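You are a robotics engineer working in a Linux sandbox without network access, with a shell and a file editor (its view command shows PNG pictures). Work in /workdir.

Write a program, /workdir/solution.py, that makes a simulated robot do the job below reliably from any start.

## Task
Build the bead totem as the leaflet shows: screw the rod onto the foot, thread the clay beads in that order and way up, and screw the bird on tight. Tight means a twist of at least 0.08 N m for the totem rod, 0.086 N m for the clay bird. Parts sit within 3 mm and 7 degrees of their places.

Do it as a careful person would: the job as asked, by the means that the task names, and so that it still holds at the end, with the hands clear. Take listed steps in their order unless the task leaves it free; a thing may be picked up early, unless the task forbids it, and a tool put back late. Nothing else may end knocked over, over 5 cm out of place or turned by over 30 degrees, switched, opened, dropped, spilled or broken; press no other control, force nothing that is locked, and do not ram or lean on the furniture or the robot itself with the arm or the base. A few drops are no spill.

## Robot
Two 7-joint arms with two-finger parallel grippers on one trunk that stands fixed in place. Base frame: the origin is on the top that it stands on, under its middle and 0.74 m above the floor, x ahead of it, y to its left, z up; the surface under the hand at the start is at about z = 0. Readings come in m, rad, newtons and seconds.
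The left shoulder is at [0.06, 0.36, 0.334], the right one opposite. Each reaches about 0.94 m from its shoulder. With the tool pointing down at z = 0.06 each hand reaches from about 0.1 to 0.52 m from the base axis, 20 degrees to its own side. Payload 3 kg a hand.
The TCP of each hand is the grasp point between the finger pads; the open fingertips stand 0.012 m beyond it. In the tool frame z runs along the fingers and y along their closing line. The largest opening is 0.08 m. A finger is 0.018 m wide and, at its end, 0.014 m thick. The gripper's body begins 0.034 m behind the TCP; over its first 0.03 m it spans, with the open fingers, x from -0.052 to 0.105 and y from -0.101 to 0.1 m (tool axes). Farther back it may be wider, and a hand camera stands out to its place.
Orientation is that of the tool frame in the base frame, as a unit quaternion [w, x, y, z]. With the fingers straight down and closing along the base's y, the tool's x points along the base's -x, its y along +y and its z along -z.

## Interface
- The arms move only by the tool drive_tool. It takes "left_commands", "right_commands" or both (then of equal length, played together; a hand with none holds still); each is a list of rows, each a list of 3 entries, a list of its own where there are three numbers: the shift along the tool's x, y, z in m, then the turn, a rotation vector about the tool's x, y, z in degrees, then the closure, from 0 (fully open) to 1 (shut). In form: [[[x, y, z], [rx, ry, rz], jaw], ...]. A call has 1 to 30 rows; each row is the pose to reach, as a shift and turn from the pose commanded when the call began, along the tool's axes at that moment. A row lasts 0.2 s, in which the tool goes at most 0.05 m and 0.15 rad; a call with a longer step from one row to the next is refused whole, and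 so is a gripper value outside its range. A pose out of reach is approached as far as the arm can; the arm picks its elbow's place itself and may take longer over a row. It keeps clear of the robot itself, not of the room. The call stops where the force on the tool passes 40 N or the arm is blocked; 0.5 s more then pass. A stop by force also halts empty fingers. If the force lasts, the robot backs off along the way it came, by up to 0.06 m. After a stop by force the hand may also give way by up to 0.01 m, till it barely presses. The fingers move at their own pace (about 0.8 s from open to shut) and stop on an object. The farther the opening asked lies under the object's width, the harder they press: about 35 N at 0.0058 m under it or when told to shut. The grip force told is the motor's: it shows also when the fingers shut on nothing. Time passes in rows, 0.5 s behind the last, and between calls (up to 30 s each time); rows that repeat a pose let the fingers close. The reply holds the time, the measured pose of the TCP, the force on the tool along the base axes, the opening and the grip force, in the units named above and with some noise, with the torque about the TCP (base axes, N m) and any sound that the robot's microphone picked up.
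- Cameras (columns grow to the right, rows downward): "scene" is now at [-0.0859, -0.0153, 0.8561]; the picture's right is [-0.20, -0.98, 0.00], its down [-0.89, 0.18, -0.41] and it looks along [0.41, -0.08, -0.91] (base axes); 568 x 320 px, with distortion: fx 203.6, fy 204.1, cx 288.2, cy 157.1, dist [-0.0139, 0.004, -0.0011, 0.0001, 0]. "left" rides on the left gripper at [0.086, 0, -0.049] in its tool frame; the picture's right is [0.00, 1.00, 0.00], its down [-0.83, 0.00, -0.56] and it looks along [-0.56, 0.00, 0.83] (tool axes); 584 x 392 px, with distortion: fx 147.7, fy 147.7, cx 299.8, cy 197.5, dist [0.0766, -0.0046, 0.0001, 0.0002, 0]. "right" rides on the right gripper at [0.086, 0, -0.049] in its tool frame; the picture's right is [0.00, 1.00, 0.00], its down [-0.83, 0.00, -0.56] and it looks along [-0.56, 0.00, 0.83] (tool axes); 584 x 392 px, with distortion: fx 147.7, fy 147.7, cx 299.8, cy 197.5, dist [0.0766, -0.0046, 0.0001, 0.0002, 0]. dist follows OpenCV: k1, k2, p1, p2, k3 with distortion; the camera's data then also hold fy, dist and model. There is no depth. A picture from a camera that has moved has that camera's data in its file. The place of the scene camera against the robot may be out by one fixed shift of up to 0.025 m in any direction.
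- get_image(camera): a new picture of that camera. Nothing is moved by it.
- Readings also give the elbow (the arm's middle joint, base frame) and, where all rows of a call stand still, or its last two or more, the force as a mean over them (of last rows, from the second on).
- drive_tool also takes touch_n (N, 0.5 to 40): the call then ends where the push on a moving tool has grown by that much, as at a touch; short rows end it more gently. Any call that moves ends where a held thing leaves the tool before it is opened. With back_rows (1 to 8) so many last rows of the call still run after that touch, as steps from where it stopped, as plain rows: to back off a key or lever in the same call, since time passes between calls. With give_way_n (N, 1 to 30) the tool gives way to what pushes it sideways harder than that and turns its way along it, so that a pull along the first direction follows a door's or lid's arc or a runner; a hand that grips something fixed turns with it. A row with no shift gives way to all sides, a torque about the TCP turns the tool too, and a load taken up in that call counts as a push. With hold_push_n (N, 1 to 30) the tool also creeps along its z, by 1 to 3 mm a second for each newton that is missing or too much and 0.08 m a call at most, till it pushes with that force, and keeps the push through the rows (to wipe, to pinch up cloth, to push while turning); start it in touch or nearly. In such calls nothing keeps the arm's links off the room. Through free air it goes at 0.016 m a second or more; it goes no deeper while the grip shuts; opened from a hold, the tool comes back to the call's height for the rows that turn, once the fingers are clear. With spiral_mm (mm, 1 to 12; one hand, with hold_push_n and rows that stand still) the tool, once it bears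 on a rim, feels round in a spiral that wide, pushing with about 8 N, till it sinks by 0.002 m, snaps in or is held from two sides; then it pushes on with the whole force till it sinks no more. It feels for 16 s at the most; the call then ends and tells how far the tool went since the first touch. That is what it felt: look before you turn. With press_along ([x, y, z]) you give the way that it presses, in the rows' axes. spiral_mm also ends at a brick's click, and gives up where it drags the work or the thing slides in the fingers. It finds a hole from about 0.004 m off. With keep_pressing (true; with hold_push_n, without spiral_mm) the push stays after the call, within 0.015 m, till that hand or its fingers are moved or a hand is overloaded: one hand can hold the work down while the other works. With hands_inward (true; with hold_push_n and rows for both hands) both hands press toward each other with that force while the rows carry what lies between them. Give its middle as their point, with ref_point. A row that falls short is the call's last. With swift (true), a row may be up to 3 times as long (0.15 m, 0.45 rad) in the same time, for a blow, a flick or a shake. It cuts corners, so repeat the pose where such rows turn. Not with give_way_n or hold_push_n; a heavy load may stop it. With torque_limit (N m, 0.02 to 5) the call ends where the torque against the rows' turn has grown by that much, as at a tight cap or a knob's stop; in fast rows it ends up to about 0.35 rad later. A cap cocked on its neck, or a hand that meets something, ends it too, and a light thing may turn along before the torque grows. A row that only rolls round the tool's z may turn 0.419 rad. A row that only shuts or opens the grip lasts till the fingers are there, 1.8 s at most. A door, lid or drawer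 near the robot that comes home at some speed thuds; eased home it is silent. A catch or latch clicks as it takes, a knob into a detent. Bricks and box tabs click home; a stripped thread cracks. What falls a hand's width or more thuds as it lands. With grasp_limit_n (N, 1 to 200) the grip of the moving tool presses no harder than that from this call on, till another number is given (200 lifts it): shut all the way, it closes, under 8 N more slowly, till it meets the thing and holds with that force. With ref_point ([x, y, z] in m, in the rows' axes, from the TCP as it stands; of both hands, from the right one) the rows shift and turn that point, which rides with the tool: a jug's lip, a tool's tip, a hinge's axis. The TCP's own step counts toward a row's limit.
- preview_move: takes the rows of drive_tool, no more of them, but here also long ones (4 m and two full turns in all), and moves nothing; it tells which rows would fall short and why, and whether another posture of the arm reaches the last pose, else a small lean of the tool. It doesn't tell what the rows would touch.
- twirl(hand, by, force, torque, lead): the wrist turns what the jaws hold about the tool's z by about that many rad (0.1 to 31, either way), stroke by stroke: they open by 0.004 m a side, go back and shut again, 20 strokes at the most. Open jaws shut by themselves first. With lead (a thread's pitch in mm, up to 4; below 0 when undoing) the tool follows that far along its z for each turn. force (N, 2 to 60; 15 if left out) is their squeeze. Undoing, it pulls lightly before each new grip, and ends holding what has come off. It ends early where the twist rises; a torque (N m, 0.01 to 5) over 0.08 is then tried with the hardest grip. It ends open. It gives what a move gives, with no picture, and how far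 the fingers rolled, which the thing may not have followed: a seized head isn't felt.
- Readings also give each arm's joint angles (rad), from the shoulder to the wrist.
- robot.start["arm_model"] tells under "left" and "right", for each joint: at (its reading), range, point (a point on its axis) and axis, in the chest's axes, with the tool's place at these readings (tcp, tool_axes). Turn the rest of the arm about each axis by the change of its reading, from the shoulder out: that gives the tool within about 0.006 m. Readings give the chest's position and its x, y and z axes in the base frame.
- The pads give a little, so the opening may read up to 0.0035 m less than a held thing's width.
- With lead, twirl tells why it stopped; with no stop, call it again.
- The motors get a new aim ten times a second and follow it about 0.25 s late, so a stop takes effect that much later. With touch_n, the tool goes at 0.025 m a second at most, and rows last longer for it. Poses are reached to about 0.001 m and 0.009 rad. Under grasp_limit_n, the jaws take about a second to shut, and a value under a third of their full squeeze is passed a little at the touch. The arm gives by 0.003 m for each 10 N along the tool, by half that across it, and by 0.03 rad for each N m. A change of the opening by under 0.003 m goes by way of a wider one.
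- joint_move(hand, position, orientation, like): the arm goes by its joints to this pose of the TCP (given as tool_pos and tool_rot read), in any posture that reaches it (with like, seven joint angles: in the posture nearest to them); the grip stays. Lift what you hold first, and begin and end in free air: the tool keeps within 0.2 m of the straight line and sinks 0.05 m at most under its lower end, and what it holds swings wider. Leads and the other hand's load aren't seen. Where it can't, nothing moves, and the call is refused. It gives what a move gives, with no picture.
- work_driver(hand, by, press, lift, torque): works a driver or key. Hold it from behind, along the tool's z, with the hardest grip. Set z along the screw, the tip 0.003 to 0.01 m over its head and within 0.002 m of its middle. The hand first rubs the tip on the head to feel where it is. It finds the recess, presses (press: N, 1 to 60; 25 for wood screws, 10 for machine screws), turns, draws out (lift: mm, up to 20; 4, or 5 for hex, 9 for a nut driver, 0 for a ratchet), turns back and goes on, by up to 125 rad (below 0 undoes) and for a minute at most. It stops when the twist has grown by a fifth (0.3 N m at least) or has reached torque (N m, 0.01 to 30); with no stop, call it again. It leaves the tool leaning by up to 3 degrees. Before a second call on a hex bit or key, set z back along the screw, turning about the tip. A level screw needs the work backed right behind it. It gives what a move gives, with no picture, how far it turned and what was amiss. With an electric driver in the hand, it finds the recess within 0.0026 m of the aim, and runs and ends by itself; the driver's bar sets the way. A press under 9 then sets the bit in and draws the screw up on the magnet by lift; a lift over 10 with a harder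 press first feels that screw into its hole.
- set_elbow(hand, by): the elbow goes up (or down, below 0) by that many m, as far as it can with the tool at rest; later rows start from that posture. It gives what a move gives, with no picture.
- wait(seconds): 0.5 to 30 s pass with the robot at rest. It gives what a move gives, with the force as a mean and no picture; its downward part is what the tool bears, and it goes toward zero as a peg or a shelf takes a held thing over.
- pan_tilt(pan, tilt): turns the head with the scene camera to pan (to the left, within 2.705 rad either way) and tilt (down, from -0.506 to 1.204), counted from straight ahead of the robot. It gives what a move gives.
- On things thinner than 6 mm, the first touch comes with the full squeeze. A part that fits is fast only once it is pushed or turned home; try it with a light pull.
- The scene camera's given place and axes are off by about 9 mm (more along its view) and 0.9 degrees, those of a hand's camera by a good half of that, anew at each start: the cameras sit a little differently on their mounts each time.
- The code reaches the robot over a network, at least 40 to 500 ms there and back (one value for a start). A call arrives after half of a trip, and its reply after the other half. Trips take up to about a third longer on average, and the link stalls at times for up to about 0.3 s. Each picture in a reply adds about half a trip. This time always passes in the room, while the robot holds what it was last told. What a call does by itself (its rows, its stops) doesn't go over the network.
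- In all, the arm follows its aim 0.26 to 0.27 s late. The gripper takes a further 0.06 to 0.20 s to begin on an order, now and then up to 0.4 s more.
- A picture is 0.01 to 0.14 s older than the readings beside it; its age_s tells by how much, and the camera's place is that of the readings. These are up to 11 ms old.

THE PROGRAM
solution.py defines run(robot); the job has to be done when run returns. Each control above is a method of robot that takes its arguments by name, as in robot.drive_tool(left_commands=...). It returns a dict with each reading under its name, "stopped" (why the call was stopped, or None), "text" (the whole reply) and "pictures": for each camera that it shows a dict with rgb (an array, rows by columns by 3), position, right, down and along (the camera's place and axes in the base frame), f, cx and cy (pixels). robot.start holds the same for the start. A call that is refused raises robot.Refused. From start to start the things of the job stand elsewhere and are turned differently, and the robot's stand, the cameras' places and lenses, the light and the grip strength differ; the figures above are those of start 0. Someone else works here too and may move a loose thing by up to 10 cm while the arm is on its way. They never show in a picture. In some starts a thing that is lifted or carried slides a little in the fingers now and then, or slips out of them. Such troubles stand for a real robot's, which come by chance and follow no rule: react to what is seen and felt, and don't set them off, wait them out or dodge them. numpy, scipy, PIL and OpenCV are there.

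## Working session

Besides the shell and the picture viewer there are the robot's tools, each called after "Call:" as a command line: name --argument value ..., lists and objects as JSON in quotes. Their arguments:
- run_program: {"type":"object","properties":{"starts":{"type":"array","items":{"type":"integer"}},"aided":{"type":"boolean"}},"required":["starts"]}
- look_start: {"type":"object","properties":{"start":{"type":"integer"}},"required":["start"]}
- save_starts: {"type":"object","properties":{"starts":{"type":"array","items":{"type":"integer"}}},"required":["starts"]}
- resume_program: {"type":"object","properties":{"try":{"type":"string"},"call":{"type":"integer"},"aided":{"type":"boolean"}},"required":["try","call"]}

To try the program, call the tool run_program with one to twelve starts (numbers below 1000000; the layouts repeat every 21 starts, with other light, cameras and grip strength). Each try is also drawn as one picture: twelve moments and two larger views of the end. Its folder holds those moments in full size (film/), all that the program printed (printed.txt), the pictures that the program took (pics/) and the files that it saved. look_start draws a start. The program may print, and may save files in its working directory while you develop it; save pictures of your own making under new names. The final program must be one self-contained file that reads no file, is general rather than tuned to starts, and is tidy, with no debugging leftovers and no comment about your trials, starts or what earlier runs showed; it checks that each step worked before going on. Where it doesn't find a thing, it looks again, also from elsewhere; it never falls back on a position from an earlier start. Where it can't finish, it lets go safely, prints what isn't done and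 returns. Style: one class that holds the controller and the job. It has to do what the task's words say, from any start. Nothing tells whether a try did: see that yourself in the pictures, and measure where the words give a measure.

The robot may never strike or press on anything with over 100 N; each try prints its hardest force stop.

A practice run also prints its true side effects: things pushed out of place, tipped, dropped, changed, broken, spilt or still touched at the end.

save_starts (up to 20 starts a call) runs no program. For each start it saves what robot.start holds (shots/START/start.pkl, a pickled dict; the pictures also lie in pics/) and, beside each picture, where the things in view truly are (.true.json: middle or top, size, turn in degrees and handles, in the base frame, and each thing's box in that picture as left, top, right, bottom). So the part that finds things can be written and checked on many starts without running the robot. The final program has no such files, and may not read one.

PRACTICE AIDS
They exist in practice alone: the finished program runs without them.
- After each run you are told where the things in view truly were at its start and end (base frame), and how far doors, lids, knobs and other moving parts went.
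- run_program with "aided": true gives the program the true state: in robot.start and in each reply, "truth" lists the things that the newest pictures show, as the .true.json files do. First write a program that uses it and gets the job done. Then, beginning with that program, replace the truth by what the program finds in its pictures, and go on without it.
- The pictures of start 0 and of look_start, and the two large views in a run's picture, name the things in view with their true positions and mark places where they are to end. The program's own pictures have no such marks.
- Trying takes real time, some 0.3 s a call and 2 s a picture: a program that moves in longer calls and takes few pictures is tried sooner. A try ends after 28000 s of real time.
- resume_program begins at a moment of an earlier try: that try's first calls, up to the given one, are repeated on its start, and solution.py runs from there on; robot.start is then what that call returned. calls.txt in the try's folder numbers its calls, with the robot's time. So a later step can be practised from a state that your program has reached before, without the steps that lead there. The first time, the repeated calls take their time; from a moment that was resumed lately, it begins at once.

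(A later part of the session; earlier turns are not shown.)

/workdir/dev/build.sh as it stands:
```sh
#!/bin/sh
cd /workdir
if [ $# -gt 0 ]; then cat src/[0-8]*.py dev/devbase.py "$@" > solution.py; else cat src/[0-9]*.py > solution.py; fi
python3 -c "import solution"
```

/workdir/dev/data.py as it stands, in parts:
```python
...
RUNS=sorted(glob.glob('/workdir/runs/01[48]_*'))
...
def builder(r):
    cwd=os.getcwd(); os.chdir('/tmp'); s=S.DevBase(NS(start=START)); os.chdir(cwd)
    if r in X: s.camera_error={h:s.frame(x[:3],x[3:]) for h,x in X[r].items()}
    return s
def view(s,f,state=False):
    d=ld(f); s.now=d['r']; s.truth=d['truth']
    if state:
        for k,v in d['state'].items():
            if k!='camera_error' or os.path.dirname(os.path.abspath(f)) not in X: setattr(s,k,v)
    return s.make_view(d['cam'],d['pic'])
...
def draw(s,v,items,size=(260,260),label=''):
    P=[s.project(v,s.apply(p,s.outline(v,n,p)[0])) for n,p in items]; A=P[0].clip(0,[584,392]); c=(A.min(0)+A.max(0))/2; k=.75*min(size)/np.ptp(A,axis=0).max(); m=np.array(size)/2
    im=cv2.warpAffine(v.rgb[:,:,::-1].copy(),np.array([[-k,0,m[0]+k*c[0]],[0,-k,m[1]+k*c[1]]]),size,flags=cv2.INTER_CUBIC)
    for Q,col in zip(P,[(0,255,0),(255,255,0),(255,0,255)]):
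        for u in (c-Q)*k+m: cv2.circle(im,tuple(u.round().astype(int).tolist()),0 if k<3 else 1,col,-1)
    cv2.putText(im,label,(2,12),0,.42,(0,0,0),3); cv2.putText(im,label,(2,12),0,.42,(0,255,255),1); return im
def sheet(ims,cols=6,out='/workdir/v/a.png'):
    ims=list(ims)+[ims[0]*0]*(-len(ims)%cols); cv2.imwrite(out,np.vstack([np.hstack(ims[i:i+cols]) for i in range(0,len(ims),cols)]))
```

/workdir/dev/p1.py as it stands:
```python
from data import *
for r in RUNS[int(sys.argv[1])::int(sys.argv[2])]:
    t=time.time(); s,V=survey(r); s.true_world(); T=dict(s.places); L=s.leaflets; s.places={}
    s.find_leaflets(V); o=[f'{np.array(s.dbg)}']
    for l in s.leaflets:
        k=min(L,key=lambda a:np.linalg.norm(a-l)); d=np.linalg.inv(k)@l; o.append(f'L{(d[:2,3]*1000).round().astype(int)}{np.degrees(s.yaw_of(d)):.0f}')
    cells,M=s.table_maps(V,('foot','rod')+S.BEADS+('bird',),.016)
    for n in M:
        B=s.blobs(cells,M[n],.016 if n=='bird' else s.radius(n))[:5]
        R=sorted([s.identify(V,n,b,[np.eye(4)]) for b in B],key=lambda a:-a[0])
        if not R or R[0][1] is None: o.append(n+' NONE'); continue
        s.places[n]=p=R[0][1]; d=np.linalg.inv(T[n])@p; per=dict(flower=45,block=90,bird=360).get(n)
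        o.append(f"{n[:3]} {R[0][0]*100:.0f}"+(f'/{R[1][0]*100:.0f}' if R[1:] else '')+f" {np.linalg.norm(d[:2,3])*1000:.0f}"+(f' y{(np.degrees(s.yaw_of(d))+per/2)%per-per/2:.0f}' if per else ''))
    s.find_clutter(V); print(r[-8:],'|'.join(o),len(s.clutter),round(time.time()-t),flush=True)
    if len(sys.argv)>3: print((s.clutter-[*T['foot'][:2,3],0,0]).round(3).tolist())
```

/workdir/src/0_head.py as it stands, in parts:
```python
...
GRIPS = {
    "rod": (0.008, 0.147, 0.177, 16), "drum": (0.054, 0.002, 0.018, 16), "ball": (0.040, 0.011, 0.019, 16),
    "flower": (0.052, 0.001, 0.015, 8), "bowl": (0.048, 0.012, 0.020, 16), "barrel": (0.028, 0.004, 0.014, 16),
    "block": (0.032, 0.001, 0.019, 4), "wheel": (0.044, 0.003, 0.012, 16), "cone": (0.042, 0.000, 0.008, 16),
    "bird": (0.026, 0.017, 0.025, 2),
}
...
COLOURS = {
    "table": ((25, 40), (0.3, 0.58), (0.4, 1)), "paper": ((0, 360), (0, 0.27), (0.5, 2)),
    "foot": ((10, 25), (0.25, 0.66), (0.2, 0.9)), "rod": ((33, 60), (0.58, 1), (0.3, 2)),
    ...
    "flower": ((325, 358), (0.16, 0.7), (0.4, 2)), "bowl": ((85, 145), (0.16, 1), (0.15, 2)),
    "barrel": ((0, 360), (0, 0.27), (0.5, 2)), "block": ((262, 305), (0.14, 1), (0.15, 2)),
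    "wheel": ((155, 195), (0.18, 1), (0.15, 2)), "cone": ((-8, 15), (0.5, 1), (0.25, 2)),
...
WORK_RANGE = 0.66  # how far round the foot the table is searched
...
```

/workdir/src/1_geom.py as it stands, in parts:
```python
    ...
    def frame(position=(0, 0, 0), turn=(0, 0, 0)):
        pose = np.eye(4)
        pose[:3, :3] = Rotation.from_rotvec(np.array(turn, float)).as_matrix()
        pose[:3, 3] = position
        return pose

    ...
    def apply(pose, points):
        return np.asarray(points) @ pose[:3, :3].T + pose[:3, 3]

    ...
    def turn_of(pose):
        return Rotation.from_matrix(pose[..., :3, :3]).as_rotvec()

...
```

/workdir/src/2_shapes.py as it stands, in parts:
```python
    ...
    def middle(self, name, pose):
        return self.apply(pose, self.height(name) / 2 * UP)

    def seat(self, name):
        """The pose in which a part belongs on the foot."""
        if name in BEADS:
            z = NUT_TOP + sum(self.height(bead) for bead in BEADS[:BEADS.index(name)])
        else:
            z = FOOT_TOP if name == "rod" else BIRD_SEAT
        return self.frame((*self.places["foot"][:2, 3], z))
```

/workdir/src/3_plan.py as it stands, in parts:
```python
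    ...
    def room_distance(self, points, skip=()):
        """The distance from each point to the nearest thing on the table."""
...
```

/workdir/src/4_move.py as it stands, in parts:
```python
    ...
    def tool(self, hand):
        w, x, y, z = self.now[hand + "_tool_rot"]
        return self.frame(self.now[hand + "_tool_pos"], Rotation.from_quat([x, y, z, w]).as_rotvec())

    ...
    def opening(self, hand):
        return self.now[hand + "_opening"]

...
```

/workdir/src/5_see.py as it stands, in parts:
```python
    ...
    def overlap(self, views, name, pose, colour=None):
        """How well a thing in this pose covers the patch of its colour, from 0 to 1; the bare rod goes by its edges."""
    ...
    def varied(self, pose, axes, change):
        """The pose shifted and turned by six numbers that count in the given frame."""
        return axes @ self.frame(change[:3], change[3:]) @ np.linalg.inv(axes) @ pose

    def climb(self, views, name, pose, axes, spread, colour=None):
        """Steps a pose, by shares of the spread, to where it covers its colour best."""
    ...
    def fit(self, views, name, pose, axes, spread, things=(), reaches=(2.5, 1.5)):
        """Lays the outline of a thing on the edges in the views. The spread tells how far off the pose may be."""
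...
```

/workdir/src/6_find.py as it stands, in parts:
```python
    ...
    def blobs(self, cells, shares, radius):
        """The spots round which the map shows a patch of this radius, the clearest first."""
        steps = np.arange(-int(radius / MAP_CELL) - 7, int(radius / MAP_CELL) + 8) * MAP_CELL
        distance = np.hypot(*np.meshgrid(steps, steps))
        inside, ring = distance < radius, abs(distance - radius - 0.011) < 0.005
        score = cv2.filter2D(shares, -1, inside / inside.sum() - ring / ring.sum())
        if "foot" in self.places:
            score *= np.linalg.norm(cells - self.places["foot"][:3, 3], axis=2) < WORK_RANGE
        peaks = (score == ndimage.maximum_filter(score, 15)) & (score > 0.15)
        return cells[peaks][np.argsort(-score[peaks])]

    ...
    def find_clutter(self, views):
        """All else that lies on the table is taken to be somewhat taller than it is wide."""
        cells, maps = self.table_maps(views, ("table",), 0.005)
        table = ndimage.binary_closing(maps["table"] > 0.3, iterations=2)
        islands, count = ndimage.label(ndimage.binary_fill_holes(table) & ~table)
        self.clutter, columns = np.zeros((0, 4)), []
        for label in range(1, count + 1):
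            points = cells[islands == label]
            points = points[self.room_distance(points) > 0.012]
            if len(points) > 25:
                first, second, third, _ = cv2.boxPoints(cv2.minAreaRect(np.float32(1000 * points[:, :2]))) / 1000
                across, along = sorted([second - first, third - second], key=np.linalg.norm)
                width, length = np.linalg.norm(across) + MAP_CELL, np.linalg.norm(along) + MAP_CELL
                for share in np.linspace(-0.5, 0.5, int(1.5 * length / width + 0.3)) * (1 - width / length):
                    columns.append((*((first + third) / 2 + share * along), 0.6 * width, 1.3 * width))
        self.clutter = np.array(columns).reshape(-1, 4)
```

```bash
cd /workdir; python3 - <<'E'
p='/workdir/src/6_find.py'; s=open(p).read()
s=s.replace('''        table = ndimage.binary_closing(maps["table"] > 0.3, iterations=2)
''','''        patches = ndimage.label(ndimage.binary_opening(ndimage.binary_closing(maps["table"] > 0.35), iterations=3))[0]
        table = patches == np.bincount(patches.ravel())[1:].argmax() + 1
''')
s=s.replace('''points[self.room_distance(points) > 0.012]''','''points[(self.room_distance(points) > 0.012) & (self.from_foot(points) < WORK_RANGE)]''')
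s=s.replace('''np.linalg.norm(cells - self.places["foot"][:3, 3], axis=2) <''','self.from_foot(cells) <')
open(p,'w').write(s)
p='/workdir/src/2_shapes.py'; s=open(p).read()
s=s.replace('''    def seat(''','''    def from_foot(self, points):
        return np.linalg.norm(points[..., :2] - self.places["foot"][:2, 3], axis=-1)

    def seat(''')
open(p,'w').write(s)
E
sed -i 's/"table": ((25, 40), (0.3, 0.58)/"table": ((27, 40), (0.32, 0.58)/' src/0_head.py; dev/build.sh dev/e6.py; export OMP_NUM_THREADS=1 OPENBLAS_NUM_THREADS=1; (python3 dev/p1.py 0 2 & python3 dev/p1.py 1 2; wait) | sed 's/0\.\([0-9][0-9]\)[0-9]* */\1 /g'
```

```text
4_start0 [79 69 13 ]|L[2 0]-1|L[ 2 -1]-0|foo 87/14 1|rod 79/36 1|dru 82/51 2|bal 87/23 0|flo 86 1 y-0|bow 84 1|bar 79/38 1|blo 66 2 y-2|whe 77 1|con 74/0 1|bir 75 0 y-0 10 6
_start10 [77 69 06 ]|L[1 1]-0|L[3 0]-0|foo 84/20 1|rod 84/34 2|dru 83/50 1|bal 81/32 1|flo 84 1 y-0|bow 85 1|bar 77/38 2|blo 66 1 y-2|whe 80 1|con 78 0|bir 80 1 y-1 14 6
4_start3 [72 72 04 ]|L[3 0]-0|L[3 2]0|foo 84/26 1|rod 79/31 1|dru 82/45 1|bal 91/38 1|flo 73 2 y-0|bow 85 2|bar 78/40 1|blo 60 1 y1|whe 79 1|con 85 1|bir 73 2 y1 20 6
_start12 [72 67 10 ]|L[2 1]-0|L[2 0]-0|foo 86/24 1|rod 83/32 0|dru 81/49 0|bal 81/31 1|flo 84 1 y-0|bow 86 1|bar 80/37 1|blo 69 1 y-2|whe 79 0|con 81 0|bir 75 1 y1 15 6
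4_start7 [81 71 07 ]|L[ 2 -1]-0|L[2 0]-0|foo 84/20 0|rod 77/30 1|dru 69/47 1|bal 87/27 0|flo 76 0 y-1|bow 83 0|bar 76/38 1|blo 56 1 y1|whe 79 0|con 76 1|bir 84 1 y-0 11 6
4_start6 [69 66 09 ]|L[2 1]0|L[3 1]-0|foo 83/30 2|rod 83/29 2|dru 84/47 1|bal 90/31 1|flo 86 2 y-0|bow 90 0|bar 77/37 1|blo 64 1 y1|whe 78 1|con 76 1|bir 75 1 y1 11 6
_start22 [74 69 10 ]|L[1 2]-0|L[2 0]-0|foo 87/13 1|rod 88/33 2|dru 77/49 1|bal 61/27 1|flo 83 2 y1|bow 83 1|bar 82/37 1|blo 66 1 y-0|whe 77 1|con 81 1|bir 78 1 y1 12 6
_start21 [80 68 11 ]|L[3 1]-1|L[3 1]-0|foo 86/14 1|rod 86/38 0|dru 82/49 2|bal 90/26 0|flo 86 1 y0|bow 84 1|bar 80/34 2|blo 67 3 y-2|whe 78 1|con 76 2|bir 80 1 y0 10 6
_start25 [73 69 10 ]|L[2 1]-0|L[ 2 -1]-0|foo 87/12 1|rod 88/37 2|dru 81/49 2|bal 91/24 1|flo 70 1 y0|bow 86 0|bar 75/37 1|blo 62 1 y-2|whe 81 0|con 82 1|bir 81 1 y-1 14 6
_start23 [80 69 11 ]|L[3 0]0|L[2 1]0|foo 87/10 2|rod 70/32 3|dru 77/44 2|bal 73/28 1|flo 86 1 y-2|bow 84 1|bar 84/38 1|blo 64 2 y0|whe 78 1|con 82 2|bir 82 0 y-1 11 6
_start26 [74 69 05 ]|L[3 1]0|L[2 0]-0|foo 84/45 1|rod 78/34 2|dru 72/52 2|bal 81/30 1|flo 76 1 y0|bow 86 1|bar 77/37 1|blo 61 1 y2|whe 79 1|con 84 1|bir 82 1 y0 14 6
_start27 [68 66 07 ]|L[1 1]-0|L[3 1]-0|foo 84/22 1|rod 77/27 1|dru 83/48 0|bal 91/30 0|flo 83 1 y-1|bow 85 1|bar 81/40 0|blo 66 1 y-2|whe 78 1|con 75 1|bir 79 0 y-0 13 6
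_start28 [80 68 08 ]|L[3 1]-0|L[2 0]-0|foo 85/11 1|rod 78/31 2|dru 70/44 3|bal 86/34 1|flo 75 1 y-0|bow 86 1|bar 75/40 2|blo 62 2 y0|whe 83 0|con 77 2|bir 83 1 y-0 11 6
_start30 [72 69 10 ]|L[1 0]0|L[2 1]-0|foo 84/9 1|rod 82/28 2|dru 79/49 1|bal 77/27 0|flo 76 1 y0|bow 83 1|bar 81/38 1|blo 49 1 y1|whe 79 2|con 85 2|bir 81 1 y1 12 6
_start33 [73 65 08 ]|L[2 1]-0|L[2 1]0|foo 84/22 0|rod 80/29 1|dru 81/53 1|bal 79/32 0|flo 82 2 y1|bow 86 1|bar 81/39 1|blo 67 0 y-5|whe 79 1|con 81 1|bir 76 1 y0 11 6
_start36 [72 71 09 ]|L[1 0]0|L[2 1]0|foo 84/20 1|rod 79/31 1|dru 80/49 0|bal 75/24 1|flo 72 1 y1|bow 84 1|bar 80/35 0|blo 62 2 y0|whe 79 1|con 85 0|bir 74 1 y-1 13 6
_start41 [73 70 05 ]|L[2 1]-0|L[1 0]0|foo 84/22 1|rod 77/30 1|dru 82/50 1|bal 91/35 0|flo 83 1 y-0|bow 86 1|bar 80/39 1|blo 60 1 y-0|whe 78 1|con 79 1|bir 83 1 y0 10 6
_start39 [72 70 09 ]|L[2 1]-0|L[1 0]0|foo 86/20 1|rod 81/36 1|dru 80/44 1|bal 78/27 1|flo 78 0 y0|bow 84 0|bar 80/41 1|blo 63 1 y2|whe 79 1|con 77 1|bir 79 1 y1 16 6
```

```bash
cd /workdir; sed -i 's/"block": ((262, 305)/"block": ((262, 320)/' src/0_head.py; cat > dev/p2.py <<'E'
from data import *
rng=np.random.default_rng(0); ims=[]
for n in sys.argv[1:]:
    E=[];B=[];O=[];W=[];G=[]
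    for r in RUNS:
        s=builder(r); e=[]
        for f in sorted(glob.glob(f'{r}/p*_{n}_held.pkl')+glob.glob(f'{r}/p*_{n}_gripped.pkl')):
            v=view(s,f,True); h=v.hand; T=s.tool(h)
            if s.opening(h)<S.GRIPS[n][0]-.004: continue
            p0=T@s.held[h][1]; axes=T@s.frame(S.PAD); tr=s.apply(np.linalg.inv(T),s.truth[n]['centre'])
            def go(p):
                p=s.climb([v],n,p,axes,(.003,0,.003,0,.1,0))
                return s.fit([v],n,p,axes,(.002,.0005,.002,.01,.05,.03),reaches=(3,2,1.5))
            p=go(p0); q=go(s.varied(p0,axes,[rng.uniform(-.006,.006),0,-rng.uniform(.003,.01),0,rng.uniform(-.2,.2),0]))
            c=lambda p:np.r_[(s.apply(np.linalg.inv(T),s.middle(n,p))-tr)*1000,np.degrees(s.turn_of(np.linalg.inv(T)@p@np.linalg.inv(p0)@T)[1])]
            if s.truth[n]['tilt']<3: e.append(c(p)); B.append(np.linalg.norm(c(p)-c(q))); O.append(s.overlap([v],n,p)); W.append((np.linalg.norm(c(p)*[1,1,1,.3])+B[-1]*.3,draw(s,v,[(n,p),(n,q)],label=f'{r[-2:]} {os.path.basename(f)[:4]} {c(p).round(1)}')))
        if e: E+=e; G+=list(np.array(e)-np.mean(e,0))
    print(f'{n:7}',len(E),'mean',np.mean(E,0).round(1),'sd',np.std(E,0).round(1),'rep',np.std(G,0).round(1),'max',np.abs(E).max(0).round(1),'basin',np.percentile(B,[50,90,100]).round(1),'iou',np.percentile(O,[0,50]).round(2))
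    W.sort(key=lambda a:-a[0]); ims+=[W[0][1],W[2][1]]
sheet(ims)
E
dev/build.sh dev/e6.py; export OMP_NUM_THREADS=1 OPENBLAS_NUM_THREADS=1; python3 dev/p2.py drum ball flower bowl barrel block wheel cone bird
```

```text
drum    73 mean [-0.7  0.1  2.7  6. ] sd [1.2 0.5 2.2 5.9] rep [0.9 0.4 1.5 3.9] max [ 3.6  1.4  8.7 21.2] basin [ 2.9  6.8 19.6] iou [0.56 0.79]
ball    56 mean [-3.9  0.2  3.8 12.6] sd [3.  0.5 3.2 9.2] rep [2.7 0.4 2.8 5.7] max [14.1  1.3 12.4 28.8] basin [ 5.9 23.1 33.2] iou [0.25 0.8 ]
flower  44 mean [-0.3  0.4  1.4  2.1] sd [0.9 0.5 1.3 4.3] rep [0.7 0.5 1.1 3.6] max [ 1.9  1.4  5.8 15.9] basin [ 0.4  6.1 14.2] iou [0.01 0.83]
bowl    40 mean [0.3 0.1 0.9 2.4] sd [1.7 0.6 1.9 4.1] rep [1.6 0.4 1.7 3.2] max [ 5.   1.3  8.3 13. ] basin [1.4 8.6 9.4] iou [0.31 0.81]
barrel  36 mean [-7.1  0.1  2.  13.4] sd [4.8 0.5 2.1 6.5] rep [3.8 0.4 1.9 5.8] max [16.2  1.2  7.9 26.9] basin [ 8.2 16.  22.7] iou [0.39 0.55]
block   37 mean [-0.9 -0.   2.6  5.6] sd [2.1 0.6 2.7 8.3] rep [1.5 0.4 1.3 2.9] max [ 6.9  1.2  8.7 25.4] basin [ 4.5  9.7 14.9] iou [0.4  0.84]
wheel   28 mean [-1.4  0.2  0.8  3.2] sd [2.2 0.6 1.1 4.3] rep [1.6 0.4 0.9 2.3] max [ 8.   1.5  4.5 12.3] basin [ 1.6  6.7 16.8] iou [0.57 0.76]
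cone    28 mean [-1.   0.1  1.   4.8] sd [1.1 0.4 1.9 5. ] rep [0.7 0.3 0.7 3. ] max [ 3.5  1.   5.3 16. ] basin [ 4.3 10.7 15.9] iou [0.72 0.81]
bird    31 mean [-6.9  0.1  8.1  7.1] sd [4.  0.5 4.1 7.9] rep [3.4 0.5 3.8 6.6] max [13.9  1.  17.8 23.3] basin [ 8.9 26.2 30.8] iou [0.18 0.6 ]
```

View /workdir/v/a.png

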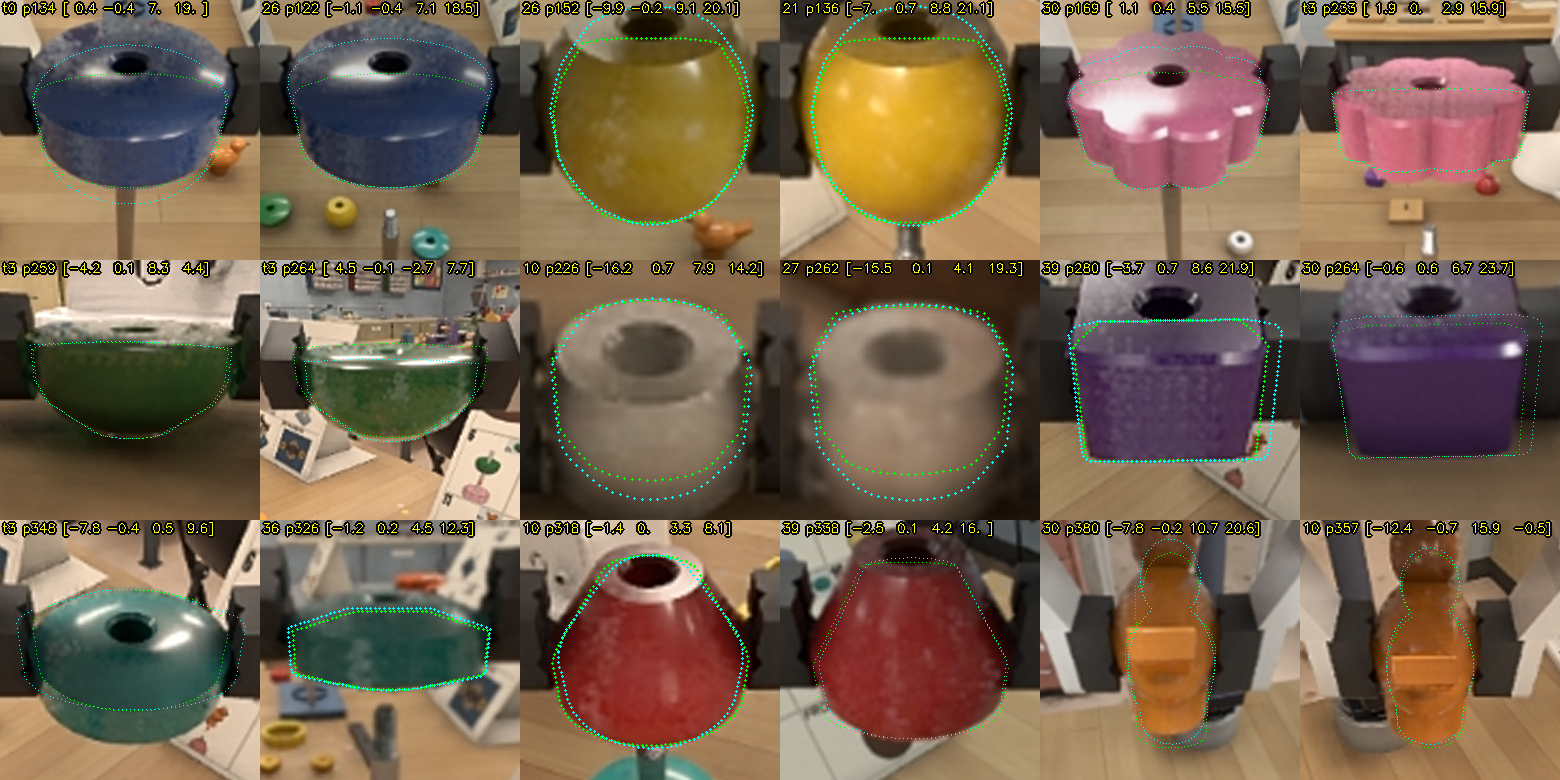

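```bash
cd /workdir; wc -l src/*.py dev/*.py; cat src/0_head.py src/1_geom.py src/2_shapes.py
```

```text
   118 src/0_head.py
    55 src/1_geom.py
    42 src/2_shapes.py
   188 src/3_plan.py
    80 src/4_move.py
   198 src/5_see.py
    96 src/6_find.py
   220 src/7_skills.py
    88 dev/base.py
    36 dev/cal1.py
    30 dev/data.py
    45 dev/devbase.py
    26 dev/e1.py
    17 dev/e2.py
    26 dev/e3.py
     7 dev/e4.py
    29 dev/e5.py
    37 dev/e6.py
    13 dev/e7.py
    15 dev/e8.py
    14 dev/e9.py
    27 dev/kin.py
    13 dev/lg.py
    30 dev/mock.py
    16 dev/mont.py
    12 dev/ns.py
    29 dev/ov.py
    15 dev/p1.py
    20 dev/p2.py
    77 dev/shapefit.py
    22 dev/t1.py
    19 dev/t2.py
    18 dev/t3.py
    10 dev/t4.py
     8 dev/t5.py
    12 dev/t6.py
    12 dev/t7.py
  1720 total
"""Builds the bead totem: screws the rod onto the foot, threads the beads, screws the bird on.

A pose is a 4 x 4 matrix in the base frame. The frame of a part lies in the middle of its
underside, with z up along its bore; the bird looks along its x. Lengths are in metres, except in
the outlines of the parts and of the robot, which are in millimetres.
"""
from types import SimpleNamespace

import cv2
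import numpy as np
from scipy import ndimage
from scipy.optimize import least_squares
from scipy.spatial.transform import Rotation

HANDS = ("left", "right")
SIDE = {"left": 1, "right": -1}
OTHER = {"left": "right", "right": "left"}
UP = np.array([0.0, 0.0, 1.0])

# The beads as the leaflet orders them, from the bottom up.
BEADS = ("drum", "ball", "flower", "bowl", "barrel", "block", "wheel", "cone")

# Turned outlines as (radius, height) pairs, the way up that the leaflet shows.
PROFILES = {
    "foot": [(67.5, 0), (67.5, 22), (36, 32)],
    "drum": [(22, 0), (26.8, 2), (26.8, 17.5), (10, 20)],
    "ball": [(13, 0), (17.2, 5), (19.7, 11), (19.7, 19), (17.2, 25), (13, 30)],
    "bowl": [(10, 0), (21.5, 8), (23.9, 13), (23.9, 20), (9, 21)],
    "barrel": [(10.7, 0), (14, 4.5), (14, 13.5), (10.7, 18)],
    "wheel": [(9, 0), (22, 3.2), (22, 12), (9, 16)],
    "cone": [(20.8, 0), (20.8, 8), (9, 24)],
}
# Per part: its width between the pads, the lowest and highest level at which it is that wide, and
# the number of directions round its axis from which it is gripped.
GRIPS = {
    "rod": (0.008, 0.147, 0.177, 16), "drum": (0.054, 0.002, 0.018, 16), "ball": (0.040, 0.011, 0.019, 16),
    "flower": (0.052, 0.001, 0.015, 8), "bowl": (0.048, 0.012, 0.020, 16), "barrel": (0.028, 0.004, 0.014, 16),
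    "block": (0.032, 0.001, 0.019, 4), "wheel": (0.044, 0.003, 0.012, 16), "cone": (0.042, 0.000, 0.008, 16),
    "bird": (0.026, 0.017, 0.025, 2),
}
BIRD_HEAD = np.array([0.014, 0.0, 0.038])
FOOT_TOP, STUD_TOP = 0.032, 0.043
NUT_TOP, ROD_TOP, BIRD_SEAT = 0.048, 0.223, 0.213
LEAFLET_WIDTH, LEAFLET_DEPTH, LEAFLET_HEIGHT = 0.42, 0.145, 0.265
PITCH = 0.001
SNUG_NM = 0.07
TIGHT_NM = (0.125, 0.105, 0.092)  # the first that the grip and the loose foot can bear

# Colours as ranges of hue (degrees), saturation and value, once the table has been brought to its own.
TABLE_RGB = np.array([0.72, 0.58, 0.42])
COLOURS = {
    "table": ((27, 40), (0.32, 0.58), (0.4, 1)), "paper": ((0, 360), (0, 0.27), (0.5, 2)),
    "foot": ((10, 25), (0.25, 0.66), (0.2, 0.9)), "rod": ((33, 60), (0.58, 1), (0.3, 2)),
    "drum": ((205, 240), (0.18, 1), (0.15, 2)), "ball": ((38, 58), (0.53, 1), (0.3, 2)),
    "flower": ((325, 358), (0.16, 0.7), (0.4, 2)), "bowl": ((85, 145), (0.16, 1), (0.15, 2)),
    "barrel": ((0, 360), (0, 0.27), (0.5, 2)), "block": ((262, 320), (0.14, 1), (0.15, 2)),
    "wheel": ((155, 195), (0.18, 1), (0.15, 2)), "cone": ((-8, 15), (0.5, 1), (0.25, 2)),
    "bird": ((19, 33), (0.56, 1), (0.55, 2)),
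}
YAW_CHOICES = {"flower": range(0, 45, 5), "block": range(0, 90, 10), "bird": range(0, 360, 15)}
MAP_AREA, MAP_CELL = ((-0.15, 0.85), (-0.85, 0.95)), 0.0025
WORK_RANGE = 0.66  # how far round the foot the table is searched

PAD = np.array([0.0, 0.0, 0.003])  # middle of the finger pads in the tool frame
FULL_OPENING = 0.08
CARRY_N, PIVOT_N = 20.0, 4.0
LOWERING_TILT = np.radians(74)  # the hand and its camera then pass beside the rod
RELEASE_GAPS = (0.004, 0.02, 0.04)
CARRY_CEILING, CARRY_RANGE = 0.38, 0.54  # parts are carried low and over the table
PARKED = (0.2, -0.1, -0.9, 1.7, 0.0, 1.5, -0.8)

# The arm's links as (length, offset, twist) and the distance from the wrist to the TCP.
LINKS = [(0, 0.334, 0), (0, 0, -90), (0, 0.316, 90), (0.0825, 0, 90), (-0.0825, 0.384, -90),
         (0, 0, 90), (0.088, 0, 90)]
WRIST_TO_TCP = 0.207
# Balls that cover the right arm, as (link, x, y, z, radius); link 6 is the tool frame.
# The left arm is its mirror image.
ARM_BALLS = np.array(
    [(0, 0, 0, -250, 72), (0, 0, 0, -180, 66), (0, 0, -15, -115, 66), (0, 0, -70, 0, 68),
     (1, 0, 0, 0, 66), (1, 0, 0, 70, 68), (1, 0, -115, 15, 66), (1, 0, -180, 0, 64),
     (2, 0, 0, -80, 62), (2, 82, 55, 0, 62), (3, 0, 0, 0, 60), (3, 0, 0, 55, 62),
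     (3, -82, 80, 0, 62), (4, 0, 0, -230, 60), (4, 0, 52, -185, 50), (4, 0, 78, -130, 38),
     (4, 0, 90, -75, 40), (4, 0, 80, 0, 60), (4, 0, 30, 0, 56), (5, 0, 0, 10, 54),
     (5, 45, 10, 0, 52), (5, 88, 42, 0, 52), (5, 88, 0, 0, 52), (5, 88, -35, 0, 50),
     (6, 0, 0, -130, 50), (6, 0, -65, -130, 30), (6, 0, 70, -110, 22), (6, 0, 0, -90, 35)]
    + [(6, 0, y, z, 27) for y in (-80, -55, -28, 0, 28, 55, 80) for z in (-56, -86)]
    + [(6, 91, 0, -65, 21), (6, 62, 0, -78, 14), (6, 40, 0, -87, 14),
       (6, -40, -7, -53, 17), (6, -40, 7, -53, 17), (6, -40, 0, -68, 21)], float)
# Balls that cover a finger, as (y beyond its pad, z, radius).
FINGER_BALLS = np.array([(7, 4, 11), (13, -12, 13), (14, -27, 15)], float)
# Balls that cover the camera post and the feet of the arms, in the base frame.
STAND_BALLS = np.array(
    [(0, 0, 15, 64), (0, 0, 55, 56)]
    + [(x, y, 100, 18) for x in range(-115, 66, 20) for y in (-12, 12)]
    + [(-0.22 * z, 0, 100 + z, 32) for z in range(20, 660, 40)] + [(-120, 0, 840, 120)]
    + [(x, y, 45, 88) for x in (-20, 50) for y in (-360, 360)], float)


class TotemBuilder:
    """The controller and the job."""

    def __init__(self, robot):
        self.robot = robot
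        self.now = robot.start
        self.random = np.random.default_rng(1)
        model = robot.start["arm_model"]
        self.limits = {hand: np.array(model[hand]["range"]).T for hand in HANDS}
        self.mount = {hand: np.array(model[hand]["point"][0][:2]) for hand in HANDS}
        self.jaw = dict.fromkeys(HANDS, 0.0)
        self.camera_error = {hand: np.eye(4) for hand in HANDS}
        self.gain = dict.fromkeys(HANDS, 1 / 235)
        self.shapes = self.make_shapes()
        self.places = {}  # poses of the things that stand on the table
        self.held = dict.fromkeys(HANDS)  # name and pose in the tool frame of what a hand holds
        self.mounted = []
        self.leaflets = []
        self.clutter = np.zeros((0, 4))

    # ------------------------------------------------------------------ geometry

    @staticmethod
    def frame(position=(0, 0, 0), turn=(0, 0, 0)):
        pose = np.eye(4)
        pose[:3, :3] = Rotation.from_rotvec(np.array(turn, float)).as_matrix()
        pose[:3, 3] = position
        return pose

    @staticmethod
    def apply(pose, points):
        return np.asarray(points) @ pose[:3, :3].T + pose[:3, 3]

    @staticmethod
    def shifted(pose, shift):
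        moved = np.array(pose)
        moved[..., :3, 3] += shift
        return moved

    @staticmethod
    def at_height(pose, z):
        moved = np.array(pose)
        moved[..., 2, 3] = z
        return moved

    @staticmethod
    def turn_of(pose):
        return Rotation.from_matrix(pose[..., :3, :3]).as_rotvec()

    @staticmethod
    def yaw_of(pose):
        return np.arctan2(pose[1, 0], pose[0, 0])

    @staticmethod
    def tilt_of(pose):
        return np.arccos(np.clip(pose[2, 2], -1, 1))

    def about(self, point, turn):
        """The motion that turns about a point."""
        return self.frame(point, turn) @ self.frame(-np.asarray(point))

    def pointing(self, position, yaw, tilt=0.0):
        """A tool pose with the camera toward yaw and the fingers tilted that way from straight down."""
        return (self.frame(position, yaw * UP) @ self.frame(turn=(np.pi, 0, 0))
                @ self.frame(turn=(0, tilt, 0)))

    def between(self, start, goal, share):
        """The pose on the way on which the middle of the pads goes straight."""
        pad = self.frame(PAD)
        step = np.linalg.inv(start @ pad) @ goal @ pad
        part = np.zeros_like(step) + np.eye(4)
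        part[..., :3, :3] = Rotation.from_rotvec(share * self.turn_of(step)).as_matrix()
        part[..., :3, 3] = share * step[..., :3, 3]
        return start @ pad @ part @ self.frame(-PAD)

    @staticmethod
    def make_shapes():
        """Per part, the corner points of the convex pieces that it is made of."""
        def turned(profile, count=36):
            angles = np.linspace(0, 2 * np.pi, count, endpoint=False)
            return np.array([(r * np.cos(a), r * np.sin(a), z) for r, z in profile for a in angles])

        sphere = turned([(np.cos(a), np.sin(a)) for a in np.linspace(-1.45, 1.45, 13)], 24)
        cube = np.array([(x, y, z) for x in (-1, 1) for y in (-1, 1) for z in (-1, 1)])
        shapes = {name: [turned(profile)] for name, profile in PROFILES.items()}
        shapes["rod"] = [turned([(r, low), (r, high)], 24) for r, low, high in ((13, 0, 16), (4, 16, 177), (3, 177, 191))]
        shapes["block"] = [np.vstack([cube * (edge + (15, 15, 9)) for edge in np.eye(3)]) + (0, 0, 10)]
        shapes["flower"] = [turned([(20, 0), (20, 16)], 16)] + [
            turned([(9.6, 0), (9.6, 16)], 16) + (17.6 * np.cos(a), 17.6 * np.sin(a), 0)
            for a in (np.arange(8) + 0.5) * np.pi / 4]
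        shapes["bird"] = [turned([(11.6, 0), (11.6, 14)], 24), sphere * (21.5, 13.1, 11.8) + (0, 0, 23),
                          sphere * 8.3 + 1000 * BIRD_HEAD,
                          Rotation.from_rotvec((0, 0.58, 0)).apply(cube * (10, 5.9, 2.9)) + (-21.8, 0, 32)]
        shapes["leaflet"] = [1000 * np.array([(up * LEAFLET_DEPTH, side * LEAFLET_WIDTH / 2, up * LEAFLET_HEIGHT)
                                              for up in (0, 1) for side in (-1, 1)])]
        return {name: [piece / 1000 for piece in pieces] for name, pieces in shapes.items()}

    def height(self, name):
        return np.vstack(self.shapes[name])[:, 2].max()

    def radius(self, name):
        return np.linalg.norm(np.vstack(self.shapes[name])[:, :2], axis=1).max()

    def middle(self, name, pose):
        return self.apply(pose, self.height(name) / 2 * UP)

    def from_foot(self, points):
        return np.linalg.norm(points[..., :2] - self.places["foot"][:2, 3], axis=-1)

    def seat(self, name):
        """The pose in which a part belongs on the foot."""
        if name in BEADS:
            z = NUT_TOP + sum(self.height(bead) for bead in BEADS[:BEADS.index(name)])
        else:
            z = FOOT_TOP if name == "rod" else BIRD_SEAT
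        return self.frame((*self.places["foot"][:2, 3], z))
```

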